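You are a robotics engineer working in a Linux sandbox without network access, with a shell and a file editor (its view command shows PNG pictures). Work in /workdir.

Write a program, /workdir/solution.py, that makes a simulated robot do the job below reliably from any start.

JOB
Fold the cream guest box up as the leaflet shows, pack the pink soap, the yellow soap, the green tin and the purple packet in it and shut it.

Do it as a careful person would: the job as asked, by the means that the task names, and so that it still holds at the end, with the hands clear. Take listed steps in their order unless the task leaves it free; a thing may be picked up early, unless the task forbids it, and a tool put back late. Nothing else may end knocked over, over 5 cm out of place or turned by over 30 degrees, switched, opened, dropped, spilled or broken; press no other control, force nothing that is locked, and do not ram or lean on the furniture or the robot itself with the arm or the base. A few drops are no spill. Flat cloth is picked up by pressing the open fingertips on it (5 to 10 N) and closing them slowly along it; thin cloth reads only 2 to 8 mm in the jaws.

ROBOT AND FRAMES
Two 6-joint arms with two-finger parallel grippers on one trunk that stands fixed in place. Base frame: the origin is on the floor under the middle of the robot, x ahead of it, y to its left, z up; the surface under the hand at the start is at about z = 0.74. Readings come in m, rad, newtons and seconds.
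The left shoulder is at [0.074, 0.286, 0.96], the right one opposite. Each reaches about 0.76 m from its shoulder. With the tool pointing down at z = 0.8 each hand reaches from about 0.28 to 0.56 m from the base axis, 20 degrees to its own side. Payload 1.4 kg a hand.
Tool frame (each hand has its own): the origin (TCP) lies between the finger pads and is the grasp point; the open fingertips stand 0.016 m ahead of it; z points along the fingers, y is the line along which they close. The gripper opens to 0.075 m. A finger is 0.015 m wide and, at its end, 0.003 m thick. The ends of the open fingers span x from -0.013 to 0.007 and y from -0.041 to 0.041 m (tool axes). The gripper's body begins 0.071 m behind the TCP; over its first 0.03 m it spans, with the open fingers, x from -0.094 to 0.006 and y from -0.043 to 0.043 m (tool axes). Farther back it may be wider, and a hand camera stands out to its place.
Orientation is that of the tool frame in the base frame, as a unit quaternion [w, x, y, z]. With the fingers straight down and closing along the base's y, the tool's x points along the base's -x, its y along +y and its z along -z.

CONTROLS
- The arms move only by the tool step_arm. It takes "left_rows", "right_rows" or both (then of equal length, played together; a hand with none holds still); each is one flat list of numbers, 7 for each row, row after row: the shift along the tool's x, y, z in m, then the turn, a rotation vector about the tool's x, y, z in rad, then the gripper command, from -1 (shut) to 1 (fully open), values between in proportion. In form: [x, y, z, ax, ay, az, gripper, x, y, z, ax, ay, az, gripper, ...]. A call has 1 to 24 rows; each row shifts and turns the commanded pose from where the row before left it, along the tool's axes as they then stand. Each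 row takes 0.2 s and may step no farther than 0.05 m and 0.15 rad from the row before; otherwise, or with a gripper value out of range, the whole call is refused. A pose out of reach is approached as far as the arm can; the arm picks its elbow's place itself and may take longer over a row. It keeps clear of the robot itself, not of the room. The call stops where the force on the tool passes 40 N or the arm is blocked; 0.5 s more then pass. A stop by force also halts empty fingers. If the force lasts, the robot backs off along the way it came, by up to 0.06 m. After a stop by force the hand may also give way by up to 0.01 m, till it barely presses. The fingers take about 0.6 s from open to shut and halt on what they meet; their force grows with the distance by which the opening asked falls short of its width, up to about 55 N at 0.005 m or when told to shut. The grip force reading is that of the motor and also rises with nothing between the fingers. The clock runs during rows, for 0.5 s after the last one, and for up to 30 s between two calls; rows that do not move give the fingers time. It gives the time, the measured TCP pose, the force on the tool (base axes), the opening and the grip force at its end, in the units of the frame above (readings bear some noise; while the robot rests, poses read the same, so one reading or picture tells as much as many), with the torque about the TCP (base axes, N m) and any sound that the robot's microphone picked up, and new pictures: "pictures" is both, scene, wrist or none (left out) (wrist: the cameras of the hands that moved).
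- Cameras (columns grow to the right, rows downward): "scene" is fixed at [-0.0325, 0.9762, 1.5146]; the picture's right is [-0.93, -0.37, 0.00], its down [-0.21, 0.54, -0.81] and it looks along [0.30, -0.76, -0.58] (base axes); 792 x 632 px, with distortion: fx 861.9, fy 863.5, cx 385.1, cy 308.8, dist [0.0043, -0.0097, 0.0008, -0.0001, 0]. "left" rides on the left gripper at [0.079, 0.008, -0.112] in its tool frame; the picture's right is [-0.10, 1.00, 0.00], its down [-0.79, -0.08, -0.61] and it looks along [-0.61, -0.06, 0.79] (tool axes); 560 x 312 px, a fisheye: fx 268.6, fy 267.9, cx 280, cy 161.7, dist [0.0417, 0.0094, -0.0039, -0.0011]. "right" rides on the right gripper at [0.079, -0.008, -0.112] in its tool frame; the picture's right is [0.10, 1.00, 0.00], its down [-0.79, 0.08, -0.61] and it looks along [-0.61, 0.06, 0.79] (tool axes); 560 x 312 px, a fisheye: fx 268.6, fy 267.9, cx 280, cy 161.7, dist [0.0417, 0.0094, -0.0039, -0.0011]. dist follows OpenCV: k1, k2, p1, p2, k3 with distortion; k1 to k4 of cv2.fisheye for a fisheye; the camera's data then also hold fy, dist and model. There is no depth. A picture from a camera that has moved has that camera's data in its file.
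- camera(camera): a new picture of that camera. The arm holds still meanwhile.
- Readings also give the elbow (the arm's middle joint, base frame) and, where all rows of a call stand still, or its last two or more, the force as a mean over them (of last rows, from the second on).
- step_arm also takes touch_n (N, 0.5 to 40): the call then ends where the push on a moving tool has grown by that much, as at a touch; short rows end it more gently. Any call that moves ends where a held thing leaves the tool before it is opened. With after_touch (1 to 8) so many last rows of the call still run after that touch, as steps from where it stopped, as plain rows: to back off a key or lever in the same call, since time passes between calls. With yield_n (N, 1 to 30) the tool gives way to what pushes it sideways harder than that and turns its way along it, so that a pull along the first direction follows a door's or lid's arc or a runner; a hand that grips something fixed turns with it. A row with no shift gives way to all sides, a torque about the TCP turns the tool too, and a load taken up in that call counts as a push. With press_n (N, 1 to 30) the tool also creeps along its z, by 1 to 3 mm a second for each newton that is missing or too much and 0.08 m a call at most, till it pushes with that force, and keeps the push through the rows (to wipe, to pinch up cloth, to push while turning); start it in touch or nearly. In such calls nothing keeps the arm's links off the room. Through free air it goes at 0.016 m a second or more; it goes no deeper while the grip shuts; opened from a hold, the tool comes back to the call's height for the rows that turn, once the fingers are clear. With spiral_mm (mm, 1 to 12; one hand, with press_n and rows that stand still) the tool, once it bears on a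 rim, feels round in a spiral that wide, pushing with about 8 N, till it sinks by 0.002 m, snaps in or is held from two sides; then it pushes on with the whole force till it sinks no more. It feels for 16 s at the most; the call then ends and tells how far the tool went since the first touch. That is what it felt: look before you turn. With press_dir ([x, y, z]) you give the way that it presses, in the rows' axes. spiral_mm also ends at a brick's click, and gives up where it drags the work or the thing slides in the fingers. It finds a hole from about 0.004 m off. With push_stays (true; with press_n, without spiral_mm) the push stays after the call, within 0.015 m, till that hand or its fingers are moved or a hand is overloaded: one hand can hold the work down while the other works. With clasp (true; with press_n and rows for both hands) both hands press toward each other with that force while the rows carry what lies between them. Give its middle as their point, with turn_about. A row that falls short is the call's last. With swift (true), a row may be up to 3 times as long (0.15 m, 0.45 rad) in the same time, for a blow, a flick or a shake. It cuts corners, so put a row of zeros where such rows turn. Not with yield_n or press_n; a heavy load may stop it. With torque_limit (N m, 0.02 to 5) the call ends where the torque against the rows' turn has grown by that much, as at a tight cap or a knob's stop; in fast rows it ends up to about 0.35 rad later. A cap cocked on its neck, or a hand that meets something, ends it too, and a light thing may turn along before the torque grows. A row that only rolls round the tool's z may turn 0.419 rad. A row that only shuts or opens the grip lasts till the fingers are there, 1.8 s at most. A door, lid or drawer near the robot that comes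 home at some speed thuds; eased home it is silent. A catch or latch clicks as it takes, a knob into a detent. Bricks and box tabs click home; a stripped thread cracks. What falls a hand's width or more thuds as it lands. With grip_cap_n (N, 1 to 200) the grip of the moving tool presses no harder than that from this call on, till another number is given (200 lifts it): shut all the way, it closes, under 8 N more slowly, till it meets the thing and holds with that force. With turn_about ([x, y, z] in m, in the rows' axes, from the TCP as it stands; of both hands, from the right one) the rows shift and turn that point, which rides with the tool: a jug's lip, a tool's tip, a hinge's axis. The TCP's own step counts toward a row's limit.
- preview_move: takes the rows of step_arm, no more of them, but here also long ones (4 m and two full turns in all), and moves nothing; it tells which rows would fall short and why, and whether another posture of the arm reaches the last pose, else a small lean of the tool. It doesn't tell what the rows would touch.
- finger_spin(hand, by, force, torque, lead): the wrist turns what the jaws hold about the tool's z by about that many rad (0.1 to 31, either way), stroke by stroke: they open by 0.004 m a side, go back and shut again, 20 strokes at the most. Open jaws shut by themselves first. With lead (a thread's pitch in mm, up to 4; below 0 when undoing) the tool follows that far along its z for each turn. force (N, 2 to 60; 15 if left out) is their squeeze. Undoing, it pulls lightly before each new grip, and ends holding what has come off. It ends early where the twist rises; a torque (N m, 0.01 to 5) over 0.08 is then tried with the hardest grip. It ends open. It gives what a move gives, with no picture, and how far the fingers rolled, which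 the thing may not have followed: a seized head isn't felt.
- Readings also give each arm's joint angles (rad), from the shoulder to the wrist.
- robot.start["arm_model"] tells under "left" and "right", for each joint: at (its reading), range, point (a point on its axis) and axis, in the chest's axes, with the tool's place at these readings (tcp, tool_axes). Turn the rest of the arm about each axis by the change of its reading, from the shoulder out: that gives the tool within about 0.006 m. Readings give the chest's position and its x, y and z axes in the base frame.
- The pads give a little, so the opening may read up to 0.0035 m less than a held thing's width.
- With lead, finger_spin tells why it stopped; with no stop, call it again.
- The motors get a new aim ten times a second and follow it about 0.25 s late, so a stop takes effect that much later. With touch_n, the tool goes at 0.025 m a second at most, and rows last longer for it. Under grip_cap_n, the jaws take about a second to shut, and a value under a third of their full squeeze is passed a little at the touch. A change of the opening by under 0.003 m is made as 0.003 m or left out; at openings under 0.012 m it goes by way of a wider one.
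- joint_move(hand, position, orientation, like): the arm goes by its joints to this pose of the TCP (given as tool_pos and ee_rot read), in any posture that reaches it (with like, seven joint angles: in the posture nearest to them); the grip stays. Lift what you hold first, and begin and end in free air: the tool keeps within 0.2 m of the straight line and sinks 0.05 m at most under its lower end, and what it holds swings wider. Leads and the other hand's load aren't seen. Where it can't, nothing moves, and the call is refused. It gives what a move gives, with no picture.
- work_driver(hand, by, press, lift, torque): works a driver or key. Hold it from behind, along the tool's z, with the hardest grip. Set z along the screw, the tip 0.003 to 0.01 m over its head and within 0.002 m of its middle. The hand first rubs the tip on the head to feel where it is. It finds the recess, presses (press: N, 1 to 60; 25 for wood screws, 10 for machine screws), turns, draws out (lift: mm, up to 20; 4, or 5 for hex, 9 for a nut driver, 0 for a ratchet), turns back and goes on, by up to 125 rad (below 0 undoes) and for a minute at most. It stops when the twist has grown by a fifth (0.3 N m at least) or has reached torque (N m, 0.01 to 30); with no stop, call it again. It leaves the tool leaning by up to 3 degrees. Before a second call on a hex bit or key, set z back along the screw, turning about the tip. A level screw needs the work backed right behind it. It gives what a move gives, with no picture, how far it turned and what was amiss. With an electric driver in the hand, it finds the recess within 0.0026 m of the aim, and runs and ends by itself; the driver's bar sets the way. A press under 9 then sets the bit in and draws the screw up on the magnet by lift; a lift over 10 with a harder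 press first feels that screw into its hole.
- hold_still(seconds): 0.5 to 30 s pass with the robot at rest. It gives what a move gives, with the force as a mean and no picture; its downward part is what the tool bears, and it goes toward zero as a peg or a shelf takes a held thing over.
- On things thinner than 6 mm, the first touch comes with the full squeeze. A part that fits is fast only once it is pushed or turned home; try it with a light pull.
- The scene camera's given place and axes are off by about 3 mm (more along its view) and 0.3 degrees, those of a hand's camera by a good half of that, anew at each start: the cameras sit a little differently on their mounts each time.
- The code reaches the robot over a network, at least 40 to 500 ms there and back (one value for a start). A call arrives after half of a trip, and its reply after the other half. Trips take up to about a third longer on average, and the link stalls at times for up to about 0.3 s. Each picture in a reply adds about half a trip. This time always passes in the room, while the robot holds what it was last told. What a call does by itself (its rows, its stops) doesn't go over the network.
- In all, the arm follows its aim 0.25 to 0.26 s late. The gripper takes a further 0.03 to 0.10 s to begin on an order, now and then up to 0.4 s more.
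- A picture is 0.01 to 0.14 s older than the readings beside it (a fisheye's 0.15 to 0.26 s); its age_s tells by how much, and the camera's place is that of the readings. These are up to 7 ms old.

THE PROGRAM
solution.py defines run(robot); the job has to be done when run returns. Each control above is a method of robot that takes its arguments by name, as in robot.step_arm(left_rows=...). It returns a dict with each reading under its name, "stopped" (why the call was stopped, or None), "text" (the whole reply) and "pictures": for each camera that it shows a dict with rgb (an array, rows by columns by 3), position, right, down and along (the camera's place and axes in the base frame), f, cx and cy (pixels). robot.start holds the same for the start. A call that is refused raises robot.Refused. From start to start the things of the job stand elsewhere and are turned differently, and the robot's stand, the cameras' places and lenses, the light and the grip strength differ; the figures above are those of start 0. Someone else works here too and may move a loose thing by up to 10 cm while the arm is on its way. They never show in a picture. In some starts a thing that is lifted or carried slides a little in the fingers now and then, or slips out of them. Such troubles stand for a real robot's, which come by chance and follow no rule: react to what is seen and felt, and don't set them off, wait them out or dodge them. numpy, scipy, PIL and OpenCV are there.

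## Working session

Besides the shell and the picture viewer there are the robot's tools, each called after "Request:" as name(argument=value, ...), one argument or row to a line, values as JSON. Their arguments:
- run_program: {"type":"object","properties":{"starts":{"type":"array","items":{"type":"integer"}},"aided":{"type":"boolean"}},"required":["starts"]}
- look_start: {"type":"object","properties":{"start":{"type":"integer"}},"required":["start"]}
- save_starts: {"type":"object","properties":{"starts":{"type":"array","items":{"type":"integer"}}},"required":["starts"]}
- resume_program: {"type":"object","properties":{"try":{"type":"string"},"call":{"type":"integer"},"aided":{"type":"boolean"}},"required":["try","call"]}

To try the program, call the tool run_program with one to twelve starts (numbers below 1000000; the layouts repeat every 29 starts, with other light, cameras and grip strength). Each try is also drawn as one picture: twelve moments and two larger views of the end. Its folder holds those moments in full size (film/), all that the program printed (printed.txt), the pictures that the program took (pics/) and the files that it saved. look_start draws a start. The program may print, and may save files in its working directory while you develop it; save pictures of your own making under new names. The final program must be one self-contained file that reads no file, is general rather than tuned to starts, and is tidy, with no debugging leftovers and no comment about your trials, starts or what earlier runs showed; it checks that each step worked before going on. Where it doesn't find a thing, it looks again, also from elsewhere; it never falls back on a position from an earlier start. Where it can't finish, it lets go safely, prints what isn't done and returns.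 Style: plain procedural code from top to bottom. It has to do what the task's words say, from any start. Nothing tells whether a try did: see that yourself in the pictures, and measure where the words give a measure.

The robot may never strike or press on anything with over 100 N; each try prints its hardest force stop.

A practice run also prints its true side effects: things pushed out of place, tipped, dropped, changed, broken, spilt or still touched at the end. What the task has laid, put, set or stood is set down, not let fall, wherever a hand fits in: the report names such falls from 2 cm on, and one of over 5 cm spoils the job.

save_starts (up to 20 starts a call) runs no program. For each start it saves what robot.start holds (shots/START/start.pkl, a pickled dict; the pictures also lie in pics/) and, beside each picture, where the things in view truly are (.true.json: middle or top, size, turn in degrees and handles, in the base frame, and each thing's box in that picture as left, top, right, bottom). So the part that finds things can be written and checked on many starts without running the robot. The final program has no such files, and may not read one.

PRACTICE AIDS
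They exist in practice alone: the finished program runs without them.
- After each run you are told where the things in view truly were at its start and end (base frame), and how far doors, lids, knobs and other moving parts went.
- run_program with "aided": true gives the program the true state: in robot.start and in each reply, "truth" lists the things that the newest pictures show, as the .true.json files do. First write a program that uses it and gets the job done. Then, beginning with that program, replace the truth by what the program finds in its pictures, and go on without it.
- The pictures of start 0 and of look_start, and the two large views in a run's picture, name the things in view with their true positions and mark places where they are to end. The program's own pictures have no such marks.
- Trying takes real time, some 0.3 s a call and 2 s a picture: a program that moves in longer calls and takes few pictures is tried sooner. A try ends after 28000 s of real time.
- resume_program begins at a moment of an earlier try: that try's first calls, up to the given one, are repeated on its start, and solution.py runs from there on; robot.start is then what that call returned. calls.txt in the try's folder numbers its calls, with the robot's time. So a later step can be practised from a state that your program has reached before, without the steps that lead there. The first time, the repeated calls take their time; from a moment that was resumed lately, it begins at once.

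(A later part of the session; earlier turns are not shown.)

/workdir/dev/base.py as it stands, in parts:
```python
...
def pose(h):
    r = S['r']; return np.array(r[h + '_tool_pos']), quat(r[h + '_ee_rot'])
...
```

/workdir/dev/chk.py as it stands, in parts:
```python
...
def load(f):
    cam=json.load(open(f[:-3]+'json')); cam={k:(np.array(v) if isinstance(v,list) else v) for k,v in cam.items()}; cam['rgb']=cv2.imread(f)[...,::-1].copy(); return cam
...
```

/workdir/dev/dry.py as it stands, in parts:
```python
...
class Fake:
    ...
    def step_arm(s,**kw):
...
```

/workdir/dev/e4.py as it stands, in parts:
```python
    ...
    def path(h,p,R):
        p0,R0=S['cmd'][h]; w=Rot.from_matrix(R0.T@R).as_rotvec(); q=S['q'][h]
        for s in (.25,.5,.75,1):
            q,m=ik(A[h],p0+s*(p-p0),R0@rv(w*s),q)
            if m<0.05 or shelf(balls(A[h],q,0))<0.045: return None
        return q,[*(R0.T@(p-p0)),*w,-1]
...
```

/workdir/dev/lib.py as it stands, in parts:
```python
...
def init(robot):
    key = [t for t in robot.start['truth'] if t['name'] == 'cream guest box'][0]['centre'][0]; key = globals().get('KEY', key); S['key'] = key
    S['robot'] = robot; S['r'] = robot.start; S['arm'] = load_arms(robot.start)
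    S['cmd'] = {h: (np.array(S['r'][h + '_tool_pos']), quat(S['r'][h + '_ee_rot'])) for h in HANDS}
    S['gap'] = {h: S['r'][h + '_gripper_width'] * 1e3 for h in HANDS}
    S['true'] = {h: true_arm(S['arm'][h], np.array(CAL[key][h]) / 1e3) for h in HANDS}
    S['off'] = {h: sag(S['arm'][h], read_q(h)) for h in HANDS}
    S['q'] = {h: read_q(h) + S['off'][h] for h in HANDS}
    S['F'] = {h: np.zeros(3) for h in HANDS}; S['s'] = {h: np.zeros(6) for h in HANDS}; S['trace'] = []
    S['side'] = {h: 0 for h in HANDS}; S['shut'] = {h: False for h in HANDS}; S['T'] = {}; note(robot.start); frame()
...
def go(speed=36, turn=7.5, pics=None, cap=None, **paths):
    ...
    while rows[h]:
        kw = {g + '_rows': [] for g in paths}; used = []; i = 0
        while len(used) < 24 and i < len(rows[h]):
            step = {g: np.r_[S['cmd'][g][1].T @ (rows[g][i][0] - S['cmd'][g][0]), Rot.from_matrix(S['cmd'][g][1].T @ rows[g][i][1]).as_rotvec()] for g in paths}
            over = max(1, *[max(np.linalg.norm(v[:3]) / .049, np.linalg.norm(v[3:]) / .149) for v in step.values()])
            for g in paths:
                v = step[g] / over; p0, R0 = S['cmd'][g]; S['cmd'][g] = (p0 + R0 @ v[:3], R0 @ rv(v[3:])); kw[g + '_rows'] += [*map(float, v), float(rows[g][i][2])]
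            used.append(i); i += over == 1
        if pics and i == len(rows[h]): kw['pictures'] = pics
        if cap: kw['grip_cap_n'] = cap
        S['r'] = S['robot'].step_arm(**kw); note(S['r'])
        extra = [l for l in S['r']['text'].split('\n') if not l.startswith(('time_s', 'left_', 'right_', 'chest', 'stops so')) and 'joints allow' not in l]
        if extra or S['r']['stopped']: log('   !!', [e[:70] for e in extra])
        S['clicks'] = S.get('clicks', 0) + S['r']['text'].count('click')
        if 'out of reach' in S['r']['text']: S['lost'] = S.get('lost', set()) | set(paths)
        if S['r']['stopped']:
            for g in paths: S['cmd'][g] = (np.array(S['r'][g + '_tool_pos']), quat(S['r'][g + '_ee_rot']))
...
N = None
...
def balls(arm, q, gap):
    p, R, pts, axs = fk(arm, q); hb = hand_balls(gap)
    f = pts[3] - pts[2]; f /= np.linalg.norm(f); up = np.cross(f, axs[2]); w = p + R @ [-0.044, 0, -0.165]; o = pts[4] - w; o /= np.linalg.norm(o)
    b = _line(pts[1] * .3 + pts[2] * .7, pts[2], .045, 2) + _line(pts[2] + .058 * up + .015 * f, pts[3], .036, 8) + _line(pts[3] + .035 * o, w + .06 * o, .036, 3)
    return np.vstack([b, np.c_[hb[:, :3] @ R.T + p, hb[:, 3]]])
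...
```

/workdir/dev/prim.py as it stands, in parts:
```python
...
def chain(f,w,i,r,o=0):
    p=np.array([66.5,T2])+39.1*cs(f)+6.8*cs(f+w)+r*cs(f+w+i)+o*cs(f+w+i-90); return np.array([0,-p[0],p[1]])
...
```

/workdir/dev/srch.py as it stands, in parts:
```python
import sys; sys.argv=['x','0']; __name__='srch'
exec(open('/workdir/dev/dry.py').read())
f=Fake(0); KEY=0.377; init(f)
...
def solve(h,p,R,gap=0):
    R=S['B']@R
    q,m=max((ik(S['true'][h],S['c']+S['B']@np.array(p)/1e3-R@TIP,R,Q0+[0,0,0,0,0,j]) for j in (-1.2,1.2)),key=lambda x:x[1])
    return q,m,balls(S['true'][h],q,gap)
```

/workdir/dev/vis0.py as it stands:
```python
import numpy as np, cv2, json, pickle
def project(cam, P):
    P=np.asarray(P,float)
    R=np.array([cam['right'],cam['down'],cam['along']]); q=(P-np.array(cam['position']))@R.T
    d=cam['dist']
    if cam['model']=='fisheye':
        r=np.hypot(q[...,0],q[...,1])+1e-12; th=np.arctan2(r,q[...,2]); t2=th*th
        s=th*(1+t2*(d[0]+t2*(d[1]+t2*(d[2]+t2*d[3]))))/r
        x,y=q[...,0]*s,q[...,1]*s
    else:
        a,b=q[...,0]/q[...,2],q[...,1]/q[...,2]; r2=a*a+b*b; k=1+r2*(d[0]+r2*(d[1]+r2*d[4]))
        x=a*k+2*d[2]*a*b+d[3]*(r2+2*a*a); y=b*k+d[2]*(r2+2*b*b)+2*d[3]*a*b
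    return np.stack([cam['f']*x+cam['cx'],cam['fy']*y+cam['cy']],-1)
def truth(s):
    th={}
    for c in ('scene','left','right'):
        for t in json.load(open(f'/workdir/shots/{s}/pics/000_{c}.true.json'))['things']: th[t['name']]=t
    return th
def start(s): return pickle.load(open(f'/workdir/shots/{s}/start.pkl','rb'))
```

View /workdir/v/a.jpg

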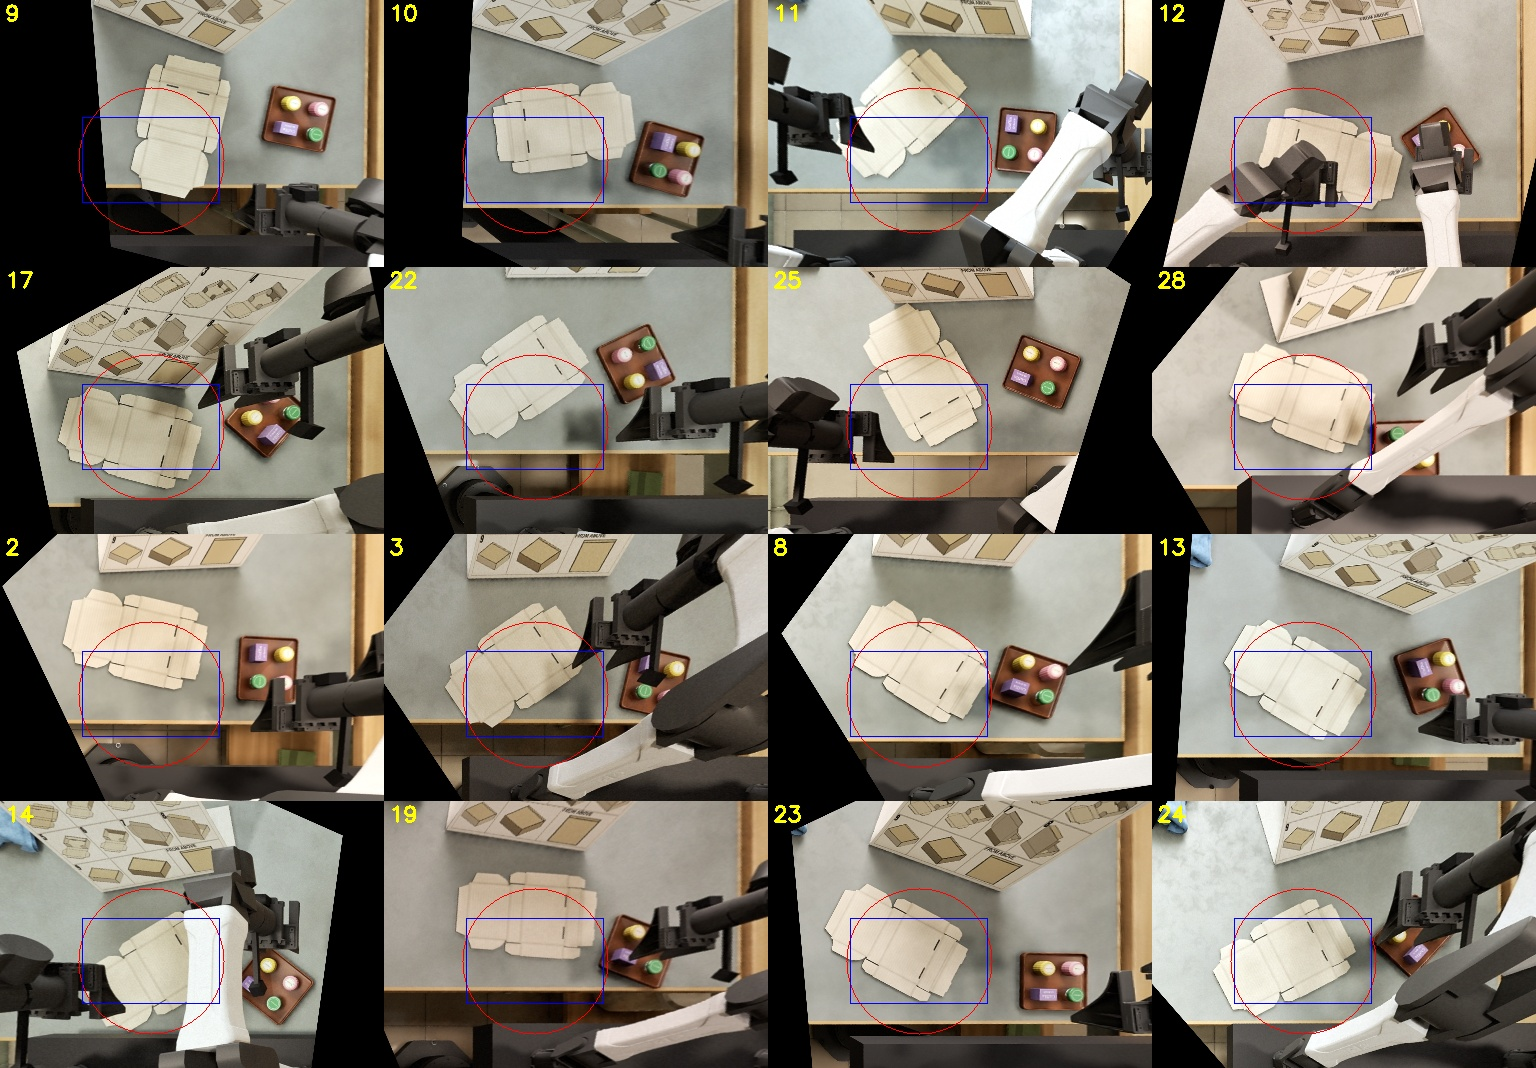

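```bash
mkdir -p /workdir/src; cd /workdir/src; cat > 10_arms.py <<'E'
"""Fold the cream guest box from its flat blank, pack the four things in it and shut it.

Lengths are in mm, angles in degrees (joint angles in rad) and forces in N. Heights count from the
table top. The box frame has its origin in the middle of the box's base, with the front wall toward
-y. A fold reads 0 when flat and 90 when the box is shut.
"""
from types import SimpleNamespace

import cv2
import numpy as np
from scipy.ndimage import map_coordinates
from scipy.spatial.transform import Rotation

HANDS = ('left', 'right')
TABLE = np.array([0, 0, 740.0])

job = SimpleNamespace()                             # the robot and its latest reading
arms = {hand: SimpleNamespace() for hand in HANDS}  # each arm's model and what it was last told
box = SimpleNamespace()                             # the box's pose and folds, as last seen
room = SimpleNamespace()                            # the table's edge and what stands round the box


# ---------------------------------------------------------------------------------- rotations

def cos_sin(angle):
    return np.array([np.cos(np.radians(angle)), np.sin(np.radians(angle))])


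def rotation(vector):
    return cv2.Rodrigues(np.array(vector, float))[0]


def rotation_vector(matrix):
    return Rotation.from_matrix(matrix).as_rotvec()


def rot_x(angle):
    return rotation([np.radians(angle), 0, 0])


def rot_y(angle):
    return rotation([0, np.radians(angle), 0])


def rot_z(angle):
    return rotation([0, 0, np.radians(angle)])


def wrapped(angle):
    return (angle + 180) % 360 - 180


def unit(vectors):
    return vectors / (np.linalg.norm(vectors, axis=-1, keepdims=True) + 1e-9)


def attitude(heading, lean=0, toward=0):
    """Fingers down, their broad side toward heading; the hand leans over in the direction toward."""
    return rot_z(toward) @ rot_y(lean) @ rot_z(heading - toward) @ np.diag([-1.0, 1, -1])


# ---------------------------------------------------------------------------------- the arms

JOINTS = [0, 1, 3, 4, 5, 6]
MID_POSTURE = np.array([0, 0.5, 1.3, 1.0, 1.57, 0])
LINK_WEIGHT = 9.81 * np.array([1.47, 0.98, 0.47, 0.4, 0.7])
STIFFNESS = np.array([80, 80, 80, 10, 10, 10]) * 1e3    # of the motors, N mm / rad
FLEX = np.array([0, 0.74, 0.74, 5, 5, 0]) / 1e6         # between motor and link, rad / N mm
PLAY = np.array([1.5, 0.6, 0.5, 0.3, 0, 0]) / 1e3       # half the backlash
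LAG = np.array([2.2, 6.5, 5, 3.5, 4, 4.5]) / 1e3        # how far friction holds a motor back


def nominal_chain(start, hand):
    model = start['arm_model'][hand]
    chest = np.array(start['chest axes']).T
    origin = 1e3 * np.array(start['chest position']) - TABLE
    return dict(at=np.array(model['at'])[JOINTS],
                limits=np.array(model['range'])[JOINTS],
                points=1e3 * np.array(model['point'])[JOINTS] @ chest.T + origin,
                axes=unit(np.array(model['axis'])[JOINTS] @ chest.T),
                tcp=1e3 * chest @ model['tcp'] + origin,
                R=Rotation.from_matrix(chest @ np.array(model['tool_axes']).T).as_matrix())


def corrected_chain(chain, errors):
    """The chain with six joint offsets, a shift of its foot and a tilt of its foot."""
    tilt = rotation([errors[9], errors[10], 0])
    foot = chain['points'][0]
    return dict(chain, at=chain['at'] - errors[:6], axes=chain['axes'] @ tilt.T, R=tilt @ chain['R'],
                points=(chain['points'] - foot) @ tilt.T + foot + errors[6:9],
                tcp=tilt @ (chain['tcp'] - foot) + foot + errors[6:9])


def forward(chain, q):
    """The tool's place and axes, and each joint's point and axis."""
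    R, shift = np.eye(3), np.zeros(3)
    points, axes = np.empty((6, 3)), np.empty((6, 3))
    for i, angle in enumerate(q - chain['at']):
        points[i] = R @ chain['points'][i] + shift
        axes[i] = R @ chain['axes'][i]
        R = R @ rotation(chain['axes'][i] * angle)
        shift = points[i] - R @ chain['points'][i]
    return R @ chain['tcp'] + shift, R @ chain['R'], points, axes


def inverse(chain, p, R, q):
    """Joint angles near q for a tool pose, and their least distance from a limit (-9: out of reach)."""
    for _ in range(60):
        p_now, R_now, points, axes = forward(chain, q)
        error = np.r_[p - p_now, 200 * rotation_vector(R @ R_now.T)]
        if np.linalg.norm(error) < 0.02:
            break
        J = np.vstack([np.cross(axes, p_now - points).T, 200 * axes.T])
        step = np.linalg.solve(J.T @ J + 10 * np.eye(6), J.T @ error)
        q = q + step * min(1, 0.4 / np.abs(step).max())
        q[2] = max(q[2], -0.1)
    margin = np.min([q - chain['limits'][:, 0], chain['limits'][:, 1] - q])
    return q, margin if np.linalg.norm(error) < 1 else -9


def row_of_balls(start, end, radius, count):
    return np.c_[np.linspace(start, end, count), np.full(count, radius)]


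def arm_parts(chain, q, gap):
    """The arm as convex groups of balls (x, y, z, radius); the fingers and the palm come first."""
    p, R, points, axes = forward(chain, q)
    sections = ((14, -3, 3), (7, -9, 4), (0, -17, 5.5), (-10, -28, 7.5), (-20, -40, 11.5), (-32, -55, 17),
                (-52, -94, 23))
    hand = [np.vstack([row_of_balls([back + t / 2, side * (gap + t) / 2, z], [6 - t / 2, side * (gap + t) / 2, z],
                                    t / 2, 5) for z, back, t in sections]) for side in (-1, 1)]
    hand += [np.vstack([row_of_balls([-78, y, -80], [-10, y, -80], 19, 4) for y in (-25, 0, 25)]),
             row_of_balls([-44, 0, -165], [-44, 0, -110], 33, 3),
             row_of_balls([-10, 0, -112], [70, 0, -112], 7, 6),
             np.array([[82, 0, -116, 17]])]
    forearm = unit(points[3] - points[2])
    wrist = p + R @ [-44, 0, -165]
    outward = unit(points[4] - wrist)
    return [np.c_[part[:, :3] @ R.T + p, part[:, 3]] for part in hand] + [
        row_of_balls(points[3] + 35 * outward, wrist + 60 * outward, 36, 3),
        row_of_balls(points[2] + 58 * np.cross(forearm, axes[2]) + 15 * forearm, points[3], 36, 8),
        row_of_balls(0.3 * points[1] + 0.7 * points[2], points[2], 45, 2)]


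def shelf_clearance(balls):
    """How far the balls keep from the shelf that carries the arms."""
    beyond = np.maximum(abs(balls[:, :3] - [40, 0, 90]) - [120, 430, 30], 0)
    return (np.linalg.norm(beyond, axis=1) - balls[:, 3]).min()
E
cat > 20_move.py <<'E'


# ---------------------------------------------------------------------------------- moving

FINGERTIP = np.array([2.0, 0, 16])
NO_PUSH = (0, 0, 0)
WAIT = {}


def to(p=None, R=None, gap=None, push=None):
    """A waypoint in the box frame: fingertip, attitude, opening, force to exert. What is left out stays."""
    values = dict(p=p, R=R, gap=gap, push=push)
    return {name: np.array(value, float) for name, value in values.items() if value is not None}


def read_pose(hand):
    w, x, y, z = job.reading[hand + '_ee_rot']
    return 1e3 * np.array(job.reading[hand + '_tool_pos']) - TABLE, Rotation.from_quat([x, y, z, w]).as_matrix()


def read_gap(hand):
    return 1e3 * job.reading[hand + '_gripper_width']


def link_angles(hand, p, R):
    """The angles of the links while the motors read this tool pose."""
    near = np.array(job.reading[hand + '_joint angles'])[JOINTS]
    return inverse(arms[hand].nominal, p, R, near)[0] + arms[hand].give


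def sag(chain, q):
    """How far the arm's own weight turns each link beyond its motor."""
    _, R, points, axes = forward(chain, q)
    centres = np.array([(points[1] + points[2]) / 2, (points[2] + points[3]) / 2, points[3], points[4],
                        points[5] + 30 * R[:, 2]])
    lever = np.array([LINK_WEIGHT[max(j - 1, 0):] @ (centres[max(j - 1, 0):] - points[j]) for j in range(6)])
    return FLEX * (lever[:, 0] * axes[:, 1] - lever[:, 1] * axes[:, 0])


def set_up(robot):
    job.robot, job.reading, job.clicks = robot, robot.start, 0
    box.pose, box.folds = np.zeros(3), dict.fromkeys(PANELS, 0.0)
    for hand, arm in arms.items():
        arm.nominal = arm.chain = nominal_chain(robot.start, hand)
        arm.errors, arm.give, arm.heading = np.zeros(17), np.zeros(6), np.zeros(6)
        p, R = arm.command = read_pose(hand)
        arm.give = sag(arm.nominal, link_angles(hand, p, R))
        arm.q = link_angles(hand, p, R)
        arm.gap, arm.push, arm.finger, arm.squeeze = read_gap(hand), np.zeros(3), 0, False
        camera = camera_of(robot.start['pictures'][hand])
        arm.mount = R.T @ (camera['p'] - p), R.T @ camera['R']


def from_box(points, pose):
    return np.asarray(points) @ rot_z(pose[2]).T + [pose[0], pose[1], 0]


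def into_box(points, pose):
    return (np.asarray(points) - [pose[0], pose[1], 0]) @ rot_z(pose[2])


def guided_point(hand, gap):
    """The point that waypoints lead: between the fingertips, or the tip of finger -1 or 1."""
    return FINGERTIP + [0, arms[hand].finger * gap / 2, 0]


def tip_at(hand, q, gap):
    p, R = forward(arms[hand].chain, q)[:2]
    return into_box(p + R @ guided_point(hand, gap), box.pose), rot_z(-box.pose[2]) @ R


def aimed_tip(hand):
    return tip_at(hand, arms[hand].q, arms[hand].gap)


def measured_tip(hand):
    return tip_at(hand, link_angles(hand, *read_pose(hand)), read_gap(hand))[0]


def posture(hand, p, R, gap, near, pose):
    """Joint angles and their margin for a waypoint, with the box at this pose."""
    R = rot_z(pose[2]) @ R
    return inverse(arms[hand].chain, from_box(p, pose) - R @ guided_point(hand, gap), R, near)


def best_posture(hand, p, R, gap, pose):
    tries = [posture(hand, p, R, gap, MID_POSTURE + [0, 0, 0, 0, 0, roll], pose) for roll in (-1.2, 1.2)]
    return max(tries, key=lambda found: found[1])


def motor_row(hand, p, R, gap, push):
    """What to tell the motors so that the soft arm reaches a waypoint and pushes as asked."""
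    arm = arms[hand]
    q, margin = posture(hand, p, R, gap, arm.q, box.pose)
    if margin < -0.2:
        raise InterruptedError('out of reach')
    arm.heading = np.clip(arm.heading + (q - arm.q) / 0.004, -1, 1)
    arm.q, arm.gap, arm.push = q, float(gap), push
    _, _, points, axes = forward(arm.chain, q)
    torque = np.cross(axes, from_box(p, box.pose) - points) @ (rot_z(box.pose[2]) @ push)
    arm.give = sag(arm.nominal, q) - FLEX * torque - PLAY * arm.heading
    aim = forward(arm.nominal, q - arm.give + torque / STIFFNESS + LAG * arm.heading)
    return aim[0], aim[1], -1.0 if arm.squeeze else float(np.clip(gap / 37.5 - 1, -1, 1))


def rows_needed(start, end, speed, turn):
    change = (end['push'] - start['push']) @ start['R']
    angle = np.degrees(np.linalg.norm(rotation_vector(start['R'].T @ end['R'])))
    return int(np.ceil(max(1, np.linalg.norm(end['p'] - start['p']) / speed,
                           angle / turn + 0.6 * np.linalg.norm(change[:2]),
                           np.linalg.norm(change / [2.5, 2.5, 6]))))


def plan_rows(paths, speed, turn):
    now = {hand: to(*aimed_tip(hand), arms[hand].gap, arms[hand].push) for hand in paths}
    rows = {hand: [] for hand in paths}
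    for k in range(max(map(len, paths.values()))):
        goal = {hand: {**now[hand], **path[min(k, len(path) - 1)]} for hand, path in paths.items()}
        count = max(rows_needed(now[hand], goal[hand], speed, turn) for hand in paths)
        for hand in paths:
            start, end = now[hand], goal[hand]
            twist = rotation_vector(start['R'].T @ end['R'])
            for s in np.arange(1, count + 1) / count:
                p, gap, push = (start[name] * (1 - s) + end[name] * s for name in ('p', 'gap', 'push'))
                rows[hand].append(motor_row(hand, p, start['R'] @ rotation(twist * s), gap, push))
        now = goal
    return list(zip(*rows.values()))


def play_rows(hands, rows, options):
    """Send one call's worth of rows and return how many of them are done."""
    numbers = {hand + '_rows': [] for hand in hands}
    sources, done = [], 0
    while len(sources) < 24 and done < len(rows):
        steps = []
        for hand, (p, R, _) in zip(hands, rows[done]):
            p0, R0 = arms[hand].command
            steps.append(np.r_[R0.T @ (p - p0), rotation_vector(R0.T @ R)])
        excess = max(1, *[max(np.linalg.norm(s[:3]) / 49, np.linalg.norm(s[3:]) / 0.149) for s in steps])
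        for hand, step, row in zip(hands, np.array(steps) / excess, rows[done]):
            p0, R0 = arms[hand].command
            arms[hand].command = p0 + R0 @ step[:3], R0 @ rotation(step[3:])
            numbers[hand + '_rows'] += [*map(float, step[:3] / 1e3), *map(float, step[3:]), row[2]]
        sources.append(done)
        done += excess == 1
    job.reading = job.robot.step_arm(**numbers, **options)
    text = job.reading['text']
    job.clicks += text.count('click')
    if job.reading['stopped']:
        for hand in hands:
            arms[hand].command = read_pose(hand)
        if 'left the tool' not in text:
            raise InterruptedError(job.reading['stopped'])
        if 'stopped in row ' in text:
            return sources[int(text.split('stopped in row ')[1].split()[0]) - 1]
    return done


def start_afresh(hand):
    """Plan from where the hand really is."""
    arm = arms[hand]
    arm.q, arm.gap, arm.push = link_angles(hand, *read_pose(hand)), read_gap(hand), np.zeros(3)
    arm.squeeze = False


def move_together(paths, speed=36, turn=7.5, **options):
    """Lead hands through their waypoints, by speed and turn a row. A stop raises InterruptedError."""
    try:
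        rows = plan_rows(paths, speed, turn)
        while rows:
            rows = rows[play_rows(list(paths), rows, options):]
    except InterruptedError:
        for hand in paths:
            start_afresh(hand)
        raise


def move(hand, *path, **options):
    move_together({hand: path}, **options)


def rise(hand, height):
    x, y, z = aimed_tip(hand)[0]
    if z < height - 1:
        move(hand, to(push=NO_PUSH), to([x, y, height]))


def travel(hand, p, R, gap):
    """Go straight to a waypoint in free air, rolling the wrist the way that its range allows."""
    start, q_start = aimed_tip(hand)[0], arms[hand].q
    q_end = best_posture(hand, p, R, gap, box.pose)[0]
    between = [to(start * (1 - s) + np.array(p) * s, tip_at(hand, q_start * (1 - s) + q_end * s, gap)[1], gap)
               for s in (0.25, 0.5, 0.75)]
    move(hand, *between, to(p, R, gap))
E
cat > 30_see.py <<'E'


# ---------------------------------------------------------------------------------- pictures

DIRECTIONS = 12     # edge directions that are told apart


def camera_of(picture):
    return dict(p=1e3 * np.array(picture['position']) - TABLE,
                R=Rotation.from_matrix(np.array([picture[k] for k in ('right', 'down', 'along')]).T).as_matrix(),
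                focal=np.array([picture['f'], picture['fy']]), centre=np.array([picture['cx'], picture['cy']]),
                dist=picture['dist'], fisheye=picture['model'] == 'fisheye', rgb=picture['rgb'])


def project(view, points):
    x, y, z = np.moveaxis((points - view['p']) @ view['R'], -1, 0)
    k = view['dist']
    if view['fisheye']:
        radius = np.hypot(x, y) + 1e-9
        angle = np.minimum(np.arctan2(radius, z), 1.6)
        a2 = angle * angle
        scale = angle * (1 + a2 * (k[0] + a2 * (k[1] + a2 * (k[2] + a2 * k[3])))) / radius
        u, v = x * scale, y * scale
    else:
        x, y = np.clip([x, y] / np.maximum(z, 1), -1.5, 1.5)
        r2 = x * x + y * y
        scale = 1 + r2 * (k[0] + r2 * (k[1] + r2 * k[4]))
        u = x * scale + 2 * k[2] * x * y + k[3] * (r2 + 2 * x * x)
        v = y * scale + 2 * k[3] * x * y + k[2] * (r2 + 2 * y * y)
    return np.stack([u, v], -1) * view['focal'] + view['centre']


def turned(view, vector):
    return dict(view, R=view['R'] @ rotation(vector))


def hand_camera(hand, q, errors):
    """Where a hand's camera truly is, given the arm's errors; the last six are those of the mount."""
    p, R = forward(corrected_chain(arms[hand].nominal, errors), q)[:2]
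    offset, axes = arms[hand].mount
    return dict(p=p + R @ (offset + errors[11:14]), R=R @ axes @ rotation(errors[14:17]))


def robot_mask(view, camera):
    """True where the robot itself is in the picture."""
    parts = [np.array([[x, y, z, 8] for x in (-80, 160) for y in (y0, y0 + 215) for z in (60, 120)])
             for y0 in (-430, -215, 0, 215)]
    for hand, arm in arms.items():
        q = link_angles(hand, *read_pose(hand))
        own = arm_parts(arm.chain, q, read_gap(hand))
        if hand == camera:
            parts += [part + [0, 0, 0, 2] for part in own[:3]]
        else:
            joints = forward(arm.chain, q)[2]
            own += [np.vstack([own[3][0], own[6], own[7][-1]]), np.vstack([own[7][0], own[8]]),
                    row_of_balls(joints[1], joints[2], 45, 4)]
            parts += [part + [0, 0, 0, 8] for part in own]
    mask = np.zeros(view['rgb'].shape[:2], np.uint8)
    around = unit(np.array(list(np.ndindex(3, 3, 3))) - 1.0)
    for part in parts:
        points = (part[:, None, :3] + part[:, None, 3:] * around).reshape(-1, 3)
        points = points[unit(points - view['p']) @ view['R'][:, 2] > 0.1]
        if len(points):
            cv2.fillConvexPoly(mask, cv2.convexHull(project(view, points).round().astype(np.int32)), 1)
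    mask[:4] = mask[-4:] = mask[:, :4] = mask[:, -4:] = 1
    return mask > 0


def edge_maps(rgb):
    """How clearly (0 to 1) a sharp edge runs through each pixel, for each direction of its normal."""
    picture = rgb.astype(np.float32)
    rows, columns = np.mgrid[-4:5, -4:5]
    maps = []
    for angle in np.arange(DIRECTIONS) * 180 / DIRECTIONS:
        c, s = cos_sin(angle)
        across, along = columns * c + rows * s, rows * c - columns * s
        kernel = across * np.exp(-across ** 2 / 1.3 - along ** 2 / 10)
        step = cv2.filter2D(picture, -1, 2 * kernel / abs(kernel).sum())
        step = np.sqrt(cv2.transform(step * step, np.full((1, 3), 1 / 3)))
        maps.append(np.maximum(step - cv2.GaussianBlur(step, (0, 0), 2.5), 0))
    maps = np.array(maps)
    strongest = maps.max(0)
    floor = 2 + 3 * np.percentile(strongest, 40)
    return maps / (cv2.GaussianBlur(cv2.dilate(strongest, np.ones((5, 5))), (0, 0), 1.5) + floor).astype(np.float32)


def take_view(camera):
    """A new picture, with the camera's true pose, the picture's edges and what the robot hides."""
    view = camera_of(job.robot.camera(camera=camera)['pictures'][camera])
    if camera in arms:
        offset, axes = arms[camera].mount
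        R = view['R'] @ axes.T
        view['q'] = link_angles(camera, view['p'] - R @ offset, R)
        view.update(hand_camera(camera, view['q'], arms[camera].errors))
    return dict(view, hidden=robot_mask(view, camera), edges=edge_maps(view['rgb']))


def pixel_index(view, pixels):
    height, width = view['hidden'].shape
    return (np.clip(pixels[..., 1] + 0.5, 0, height - 1).astype(int),
            np.clip(pixels[..., 0] + 0.5, 0, width - 1).astype(int))


def edge_pixels(view, points, tangents):
    """Where points on edges show, the edges' normals there and which edge map holds them."""
    pixels = project(view, points)
    along = unit(project(view, points + tangents) - pixels)
    normals = along[..., ::-1] * [1, -1]
    angle = np.arctan2(normals[..., 1], normals[..., 0])
    return pixels, normals, np.round(angle / np.pi * DIRECTIONS).astype(int) % DIRECTIONS


def widened(view, width):
    """The view with a reward for edges up to width pixels away, and a penalty where there is none."""
    disc = cv2.getStructuringElement(cv2.MORPH_ELLIPSE, (2 * (width // 2) + 1,) * 2)
    near = np.array([cv2.GaussianBlur(cv2.dilate(e * e, disc), (0, 0), 0.5 * width) for e in view['edges']])
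    clutter = cv2.blur(near.mean(0), (8 * width + 1,) * 2)
    return dict(view, reward=(near - clutter - 0.05) * ~view['hidden'])


def nearest_edges(view, points, tangents, reach):
    """For each point the edge found across it: its pixel, its normal and how clear it is."""
    pixels, normals, layer = edge_pixels(view, points, tangents)
    steps = np.arange(-reach - 1.5, reach + 1.6, 0.5)
    line = pixels[:, None] + steps[:, None] * normals[:, None]
    where = [np.broadcast_to(layer[:, None], line.shape[:2]), line[..., 1], line[..., 0]]
    profile = map_coordinates(view['edges'], where, order=1) ** 2
    peak = (profile * np.exp(-(steps / reach) ** 2) * (abs(steps) <= reach)).argmax(1)
    weight = profile ** 2 * (abs(steps - steps[peak, None]) <= 1.5) + 1e-12
    offset = weight @ steps / weight.sum(1)
    clear = profile[np.arange(len(peak)), peak] * ~view['hidden'][pixel_index(view, pixels)]
    return pixels + offset[:, None] * normals, normals, clear


def robust_fit(misfit, weights, x, expected, spread, tolerance):
    """One linearised fit of x that plays down misfits beyond tolerance and keeps x near what is expected."""
    start = misfit(x)
    J = np.stack([(misfit(x + 1e-3 * step) - start) * 1e3 for step in np.diag(spread)], 1)
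    change = np.zeros(len(x))
    for _ in range(8):
        weighted = J.T * weights / (1 + ((start + J @ change) / tolerance) ** 2)
        change = np.linalg.solve(weighted @ J + np.eye(len(x)), (expected - x) / spread - weighted @ start)
    return x + change * spread
E
cat > 40_box.py <<'E'


# ---------------------------------------------------------------------------------- the blank

CARD = 2.7
HALF = CARD / 2
SIDE = {-1: 'left', 1: 'right'}


def panel_table():
    """Each panel's parent and its outline on the flat blank, which begins and ends on its hinge."""
    def both_halves(corners):
        return corners + [(-x, y) for x, y in corners[::-1]]

    panels = {'front wall': ('base', both_halves([(88, -66.5), (88, -105.6)])),
              'wall top': ('front wall', both_halves([(84.5, -105.6), (84.5, -112.4)])),
              'inner wall': ('wall top', both_halves([(84.5, -112.4), (81, -151), (65.5, -151), (64, -154),
                                                      (32, -154), (30.5, -151)])),
              'back wall': ('base', both_halves([(88, 66.5), (88, 105.6)])),
              'lid': ('back wall', both_halves([(82.1, 105.6), (82.1, 228.7)])),
              'lid flap': ('lid', both_halves([(76.8, 228.7), (66.5, 259)]))}
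    for sign, side in SIDE.items():
        for name, parent, corners in (
                ('side', 'base', [(86.5, -64.5), (126, -64.5), (126, 64.5), (86.5, 64.5)]),
                ('front ear', side + ' side', [(89.5, -63), (89.5, -115), (114, -115), (124, -96), (124, -63)]),
                ('back ear', side + ' side', [(89.5, 63), (89.5, 109), (114.5, 109), (124, 90), (124, 63)]),
                ('lid wing', 'lid', [(82.1, 111.6), (94, 116), (102, 124), (113.3, 144), (113.3, 210.5),
                                     (82.1, 222.5)])):
            panels[f'{side} {name}'] = parent, [(sign * x, y) for x, y in corners]
    table = {}
    for name, (parent, corners) in panels.items():
        outline = np.array([(x, y, HALF) for x, y in corners])
        if np.cross(outline[-1] - outline[0], outline.mean(0) - outline[0])[2] > 0:
            outline = outline[::-1]
        axis = unit(outline[0] - outline[-1])
        table[name] = dict(parent=parent, outline=outline, axis=axis, outward=np.cross([0, 0, 1], axis))
    return table


PANELS = panel_table()
NUMBER = {name: number for number, name in enumerate(['base', *PANELS])}
BASE = np.array([(-86.5, -66.5, HALF), (86.5, -66.5, HALF), (86.5, 66.5, HALF), (-86.5, 66.5, HALF)])
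OUTLINES = [BASE] + [panel['outline'] for panel in PANELS.values()]
CHART_ORIGIN = np.array([140, 170])


def chart_of_panels():
    """Which panel (-1: none) lies at each mm of the flat blank."""
    chart = np.full((440, 280), -1, np.int32)
    for number, outline in enumerate(OUTLINES):
        cv2.fillPoly(chart, [(outline[:, :2] + CHART_ORIGIN).round().astype(np.int32)], number)
    return chart


CHART = chart_of_panels()


def panel_at(points):
    x, y = np.moveaxis(np.clip(points[..., :2] + CHART_ORIGIN + 0.5, 0, [279, 439]).astype(int), -1, 0)
    return CHART[y, x]


def edge_samples():
    """Points along all cut edges and hinges of the flat blank."""
    rows = []
    for name, panel in PANELS.items():
        outline = panel['outline']
        children = [NUMBER[child] for child in PANELS if PANELS[child]['parent'] == name]
        for i, end in enumerate(outline):
            length, tangent = np.linalg.norm(end - outline[i - 1]), unit(end - outline[i - 1])
            outward = np.cross(tangent, [0, 0, 1])
            for s in np.linspace(3, length - 3, int(length / 4) * (length > 8)):
                point = end - s * tangent
                neighbour = panel_at(point + 3.5 * outward)
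                if neighbour not in children:
                    rows.append((point, tangent, outward, NUMBER[name], NUMBER[panel['parent']], i == 0, neighbour))
    names = 'point', 'tangent', 'outward', 'panel', 'parent', 'hinge', 'neighbour'
    return SimpleNamespace(**{name: np.array(column) for name, column in zip(names, zip(*rows))})


SAMPLES = edge_samples()
RIM = SAMPLES.neighbour < 0


def panel_frames(pose, folds):
    """The rotation and shift that take each panel from the flat blank to its place on the table."""
    turns, shifts = [rot_z(pose[2])], [np.array([pose[0], pose[1], 0])]
    for name, panel in PANELS.items():
        parent, pivot = NUMBER[panel['parent']], panel['outline'][0]
        turns.append(turns[parent] @ rotation(panel['axis'] * np.radians(folds[name])))
        shifts.append(shifts[parent] + (turns[parent] - turns[-1]) @ pivot)
    return np.array(turns), np.array(shifts)


def box_edges(view, pose, folds):
    """Points on the lines that the box shows from a camera, their tangents, and which of them face it.

    A cut edge shows the line of its nearer face and, where the cut is in sight, that of the farther
    one as well. A hinge shows as a line where it forms the outline.
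    """
    turns, shifts = panel_frames(pose, folds)
    own = turns[SAMPLES.panel]
    points, tangents, outward = (np.einsum('nij,nj->ni', own, v)
                                 for v in (SAMPLES.point, SAMPLES.tangent, SAMPLES.outward))
    points += shifts[SAMPLES.panel]
    sight = unit(view['p'] - points)
    nearer = own[:, :, 2] * np.sign((own[:, :, 2] * sight).sum(1, keepdims=True))
    sideways = unit(np.cross(tangents, sight))
    sideways *= np.sign((sideways * outward).sum(1, keepdims=True))
    in_outline = (np.einsum('nij,nj->ni', turns[SAMPLES.parent], SAMPLES.outward) * sideways).sum(1) < 0
    in_slit = ~RIM & ((turns[SAMPLES.neighbour][:, :, 2] * own[:, :, 2]).sum(1) > 0.997)
    first = points + HALF * np.where(SAMPLES.hinge[:, None], sideways, nearer)
    facing = np.r_[np.where(SAMPLES.hinge, in_outline, ~in_slit),
                   ~SAMPLES.hinge & ~in_slit & ((outward * sight).sum(1) > 0.1)]
    return np.vstack([first, points - HALF * nearer]), np.vstack([tangents, tangents]), facing


def behind_card(view, pose, folds, points):
    """Which of the points of box_edges other panels hide."""
    turns, shifts = panel_frames(pose, folds)
    local = (points - shifts[:, None]) @ turns
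    sight = unit(view['p'] - points) @ turns
    distance = (HALF - local[..., 2]) / (sight[..., 2] + 1e-9)
    numbers = np.arange(len(turns))[:, None]
    hit = (panel_at(local + distance[..., None] * sight) == numbers) & (distance > 0)
    return (hit & (numbers != np.tile(SAMPLES.panel, 2))).any(0)


def edges_in_sight(view, pose, folds):
    points, tangents, facing = box_edges(view, pose, folds)
    chosen = np.flatnonzero(facing & ~behind_card(view, pose, folds, points))
    return points[chosen], tangents[chosen], chosen
E
cd /workdir; cat > dev/load.py <<'E'
import sys,glob,pickle,json,time,os
sys.path.insert(0,'/workdir/dev')
from vis0 import start,truth
for _f in sorted(glob.glob('/workdir/src/*.py')): exec(compile(open(_f).read(),_f,'exec'))
np.set_printoptions(precision=1,suppress=True,linewidth=200)
def draw(view,pose=None,folds=None,z=2,crop=True,mask=True):
    im=view['rgb'][...,::-1].copy()
    if mask: cv2.drawContours(im,cv2.findContours(view['hidden'].astype(np.uint8),cv2.RETR_LIST,cv2.CHAIN_APPROX_SIMPLE)[0],-1,(255,0,255),1)
    im=cv2.resize(im,None,fx=z,fy=z,interpolation=cv2.INTER_CUBIC)
    if pose is not None:
        P,T,ch=edges_in_sight(view,pose,folds); u=project(view,P); f,n,c=nearest_edges(view,P,T,2); ok=(c>.2)&(np.linalg.norm(f-u,axis=1)<1)
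        for p,o in zip(u,ok): cv2.circle(im,tuple(((p+.5)*z*4-2).astype(int)),4,(0,200,0) if o else (0,0,255),-1,cv2.LINE_AA,2)
        if crop and not view['fisheye']:
            c=(u.min(0)+u.max(0))/2*z; im=cv2.resize(cv2.getRectSubPix(im,(448*z,250*z),tuple(map(float,c))),(560*z,312*z))
    return im
def sheet(ims,cols,w,name='/workdir/v/a.jpg'):
    h=int(w*ims[0].shape[0]/ims[0].shape[1]); ims=[cv2.resize(i,(w,h),interpolation=cv2.INTER_AREA) for i in ims]; ims+=[0*ims[0]]*(-len(ims)%cols)
    cv2.imwrite(name,np.vstack([np.hstack(ims[i:i+cols]) for i in range(0,len(ims),cols)]))
class Still:
    def __init__(s,st): s.start=st; s.r=st
    def camera(s,camera): return s.r
E
cat > /tmp/t.py <<'E'
exec(open('/workdir/dev/load.py').read())
ims=[]
print(len(SAMPLES.point),RIM.sum())
for s in (12,14,11):
    r=Still(start(s)); set_up(r); b=truth(s)['cream guest box']; pose=np.r_[np.array(b['centre'][:2])*1e3,b['yaw']]
    for c in ('scene','left'):
        t=time.time(); v=take_view(c); t1=time.time(); w=widened(v,4); t2=time.time(); edges_in_sight(v,pose,box.folds); print(t1-t,t2-t1,time.time()-t2); ims.append(draw(v,pose,box.folds))
    ims.append(cv2.cvtColor((v['edges'].max(0)**2*255).clip(0,255).astype(np.uint8),cv2.COLOR_GRAY2BGR))
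sheet(ims,3,560)
E
python3 /tmp/t.py
```

```text
807 326
0.3336787223815918 0.14374065399169922 0.0026106834411621094
0.04551243782043457 0.013519287109375 0.0023202896118164062
0.1758887767791748 0.06028866767883301 0.0030524730682373047
0.08382487297058105 0.024863719940185547 0.003749370574951172
0.19257378578186035 0.06869888305664062 0.0025510787963867188
0.050240516662597656 0.01563429832458496 0.002463817596435547
```

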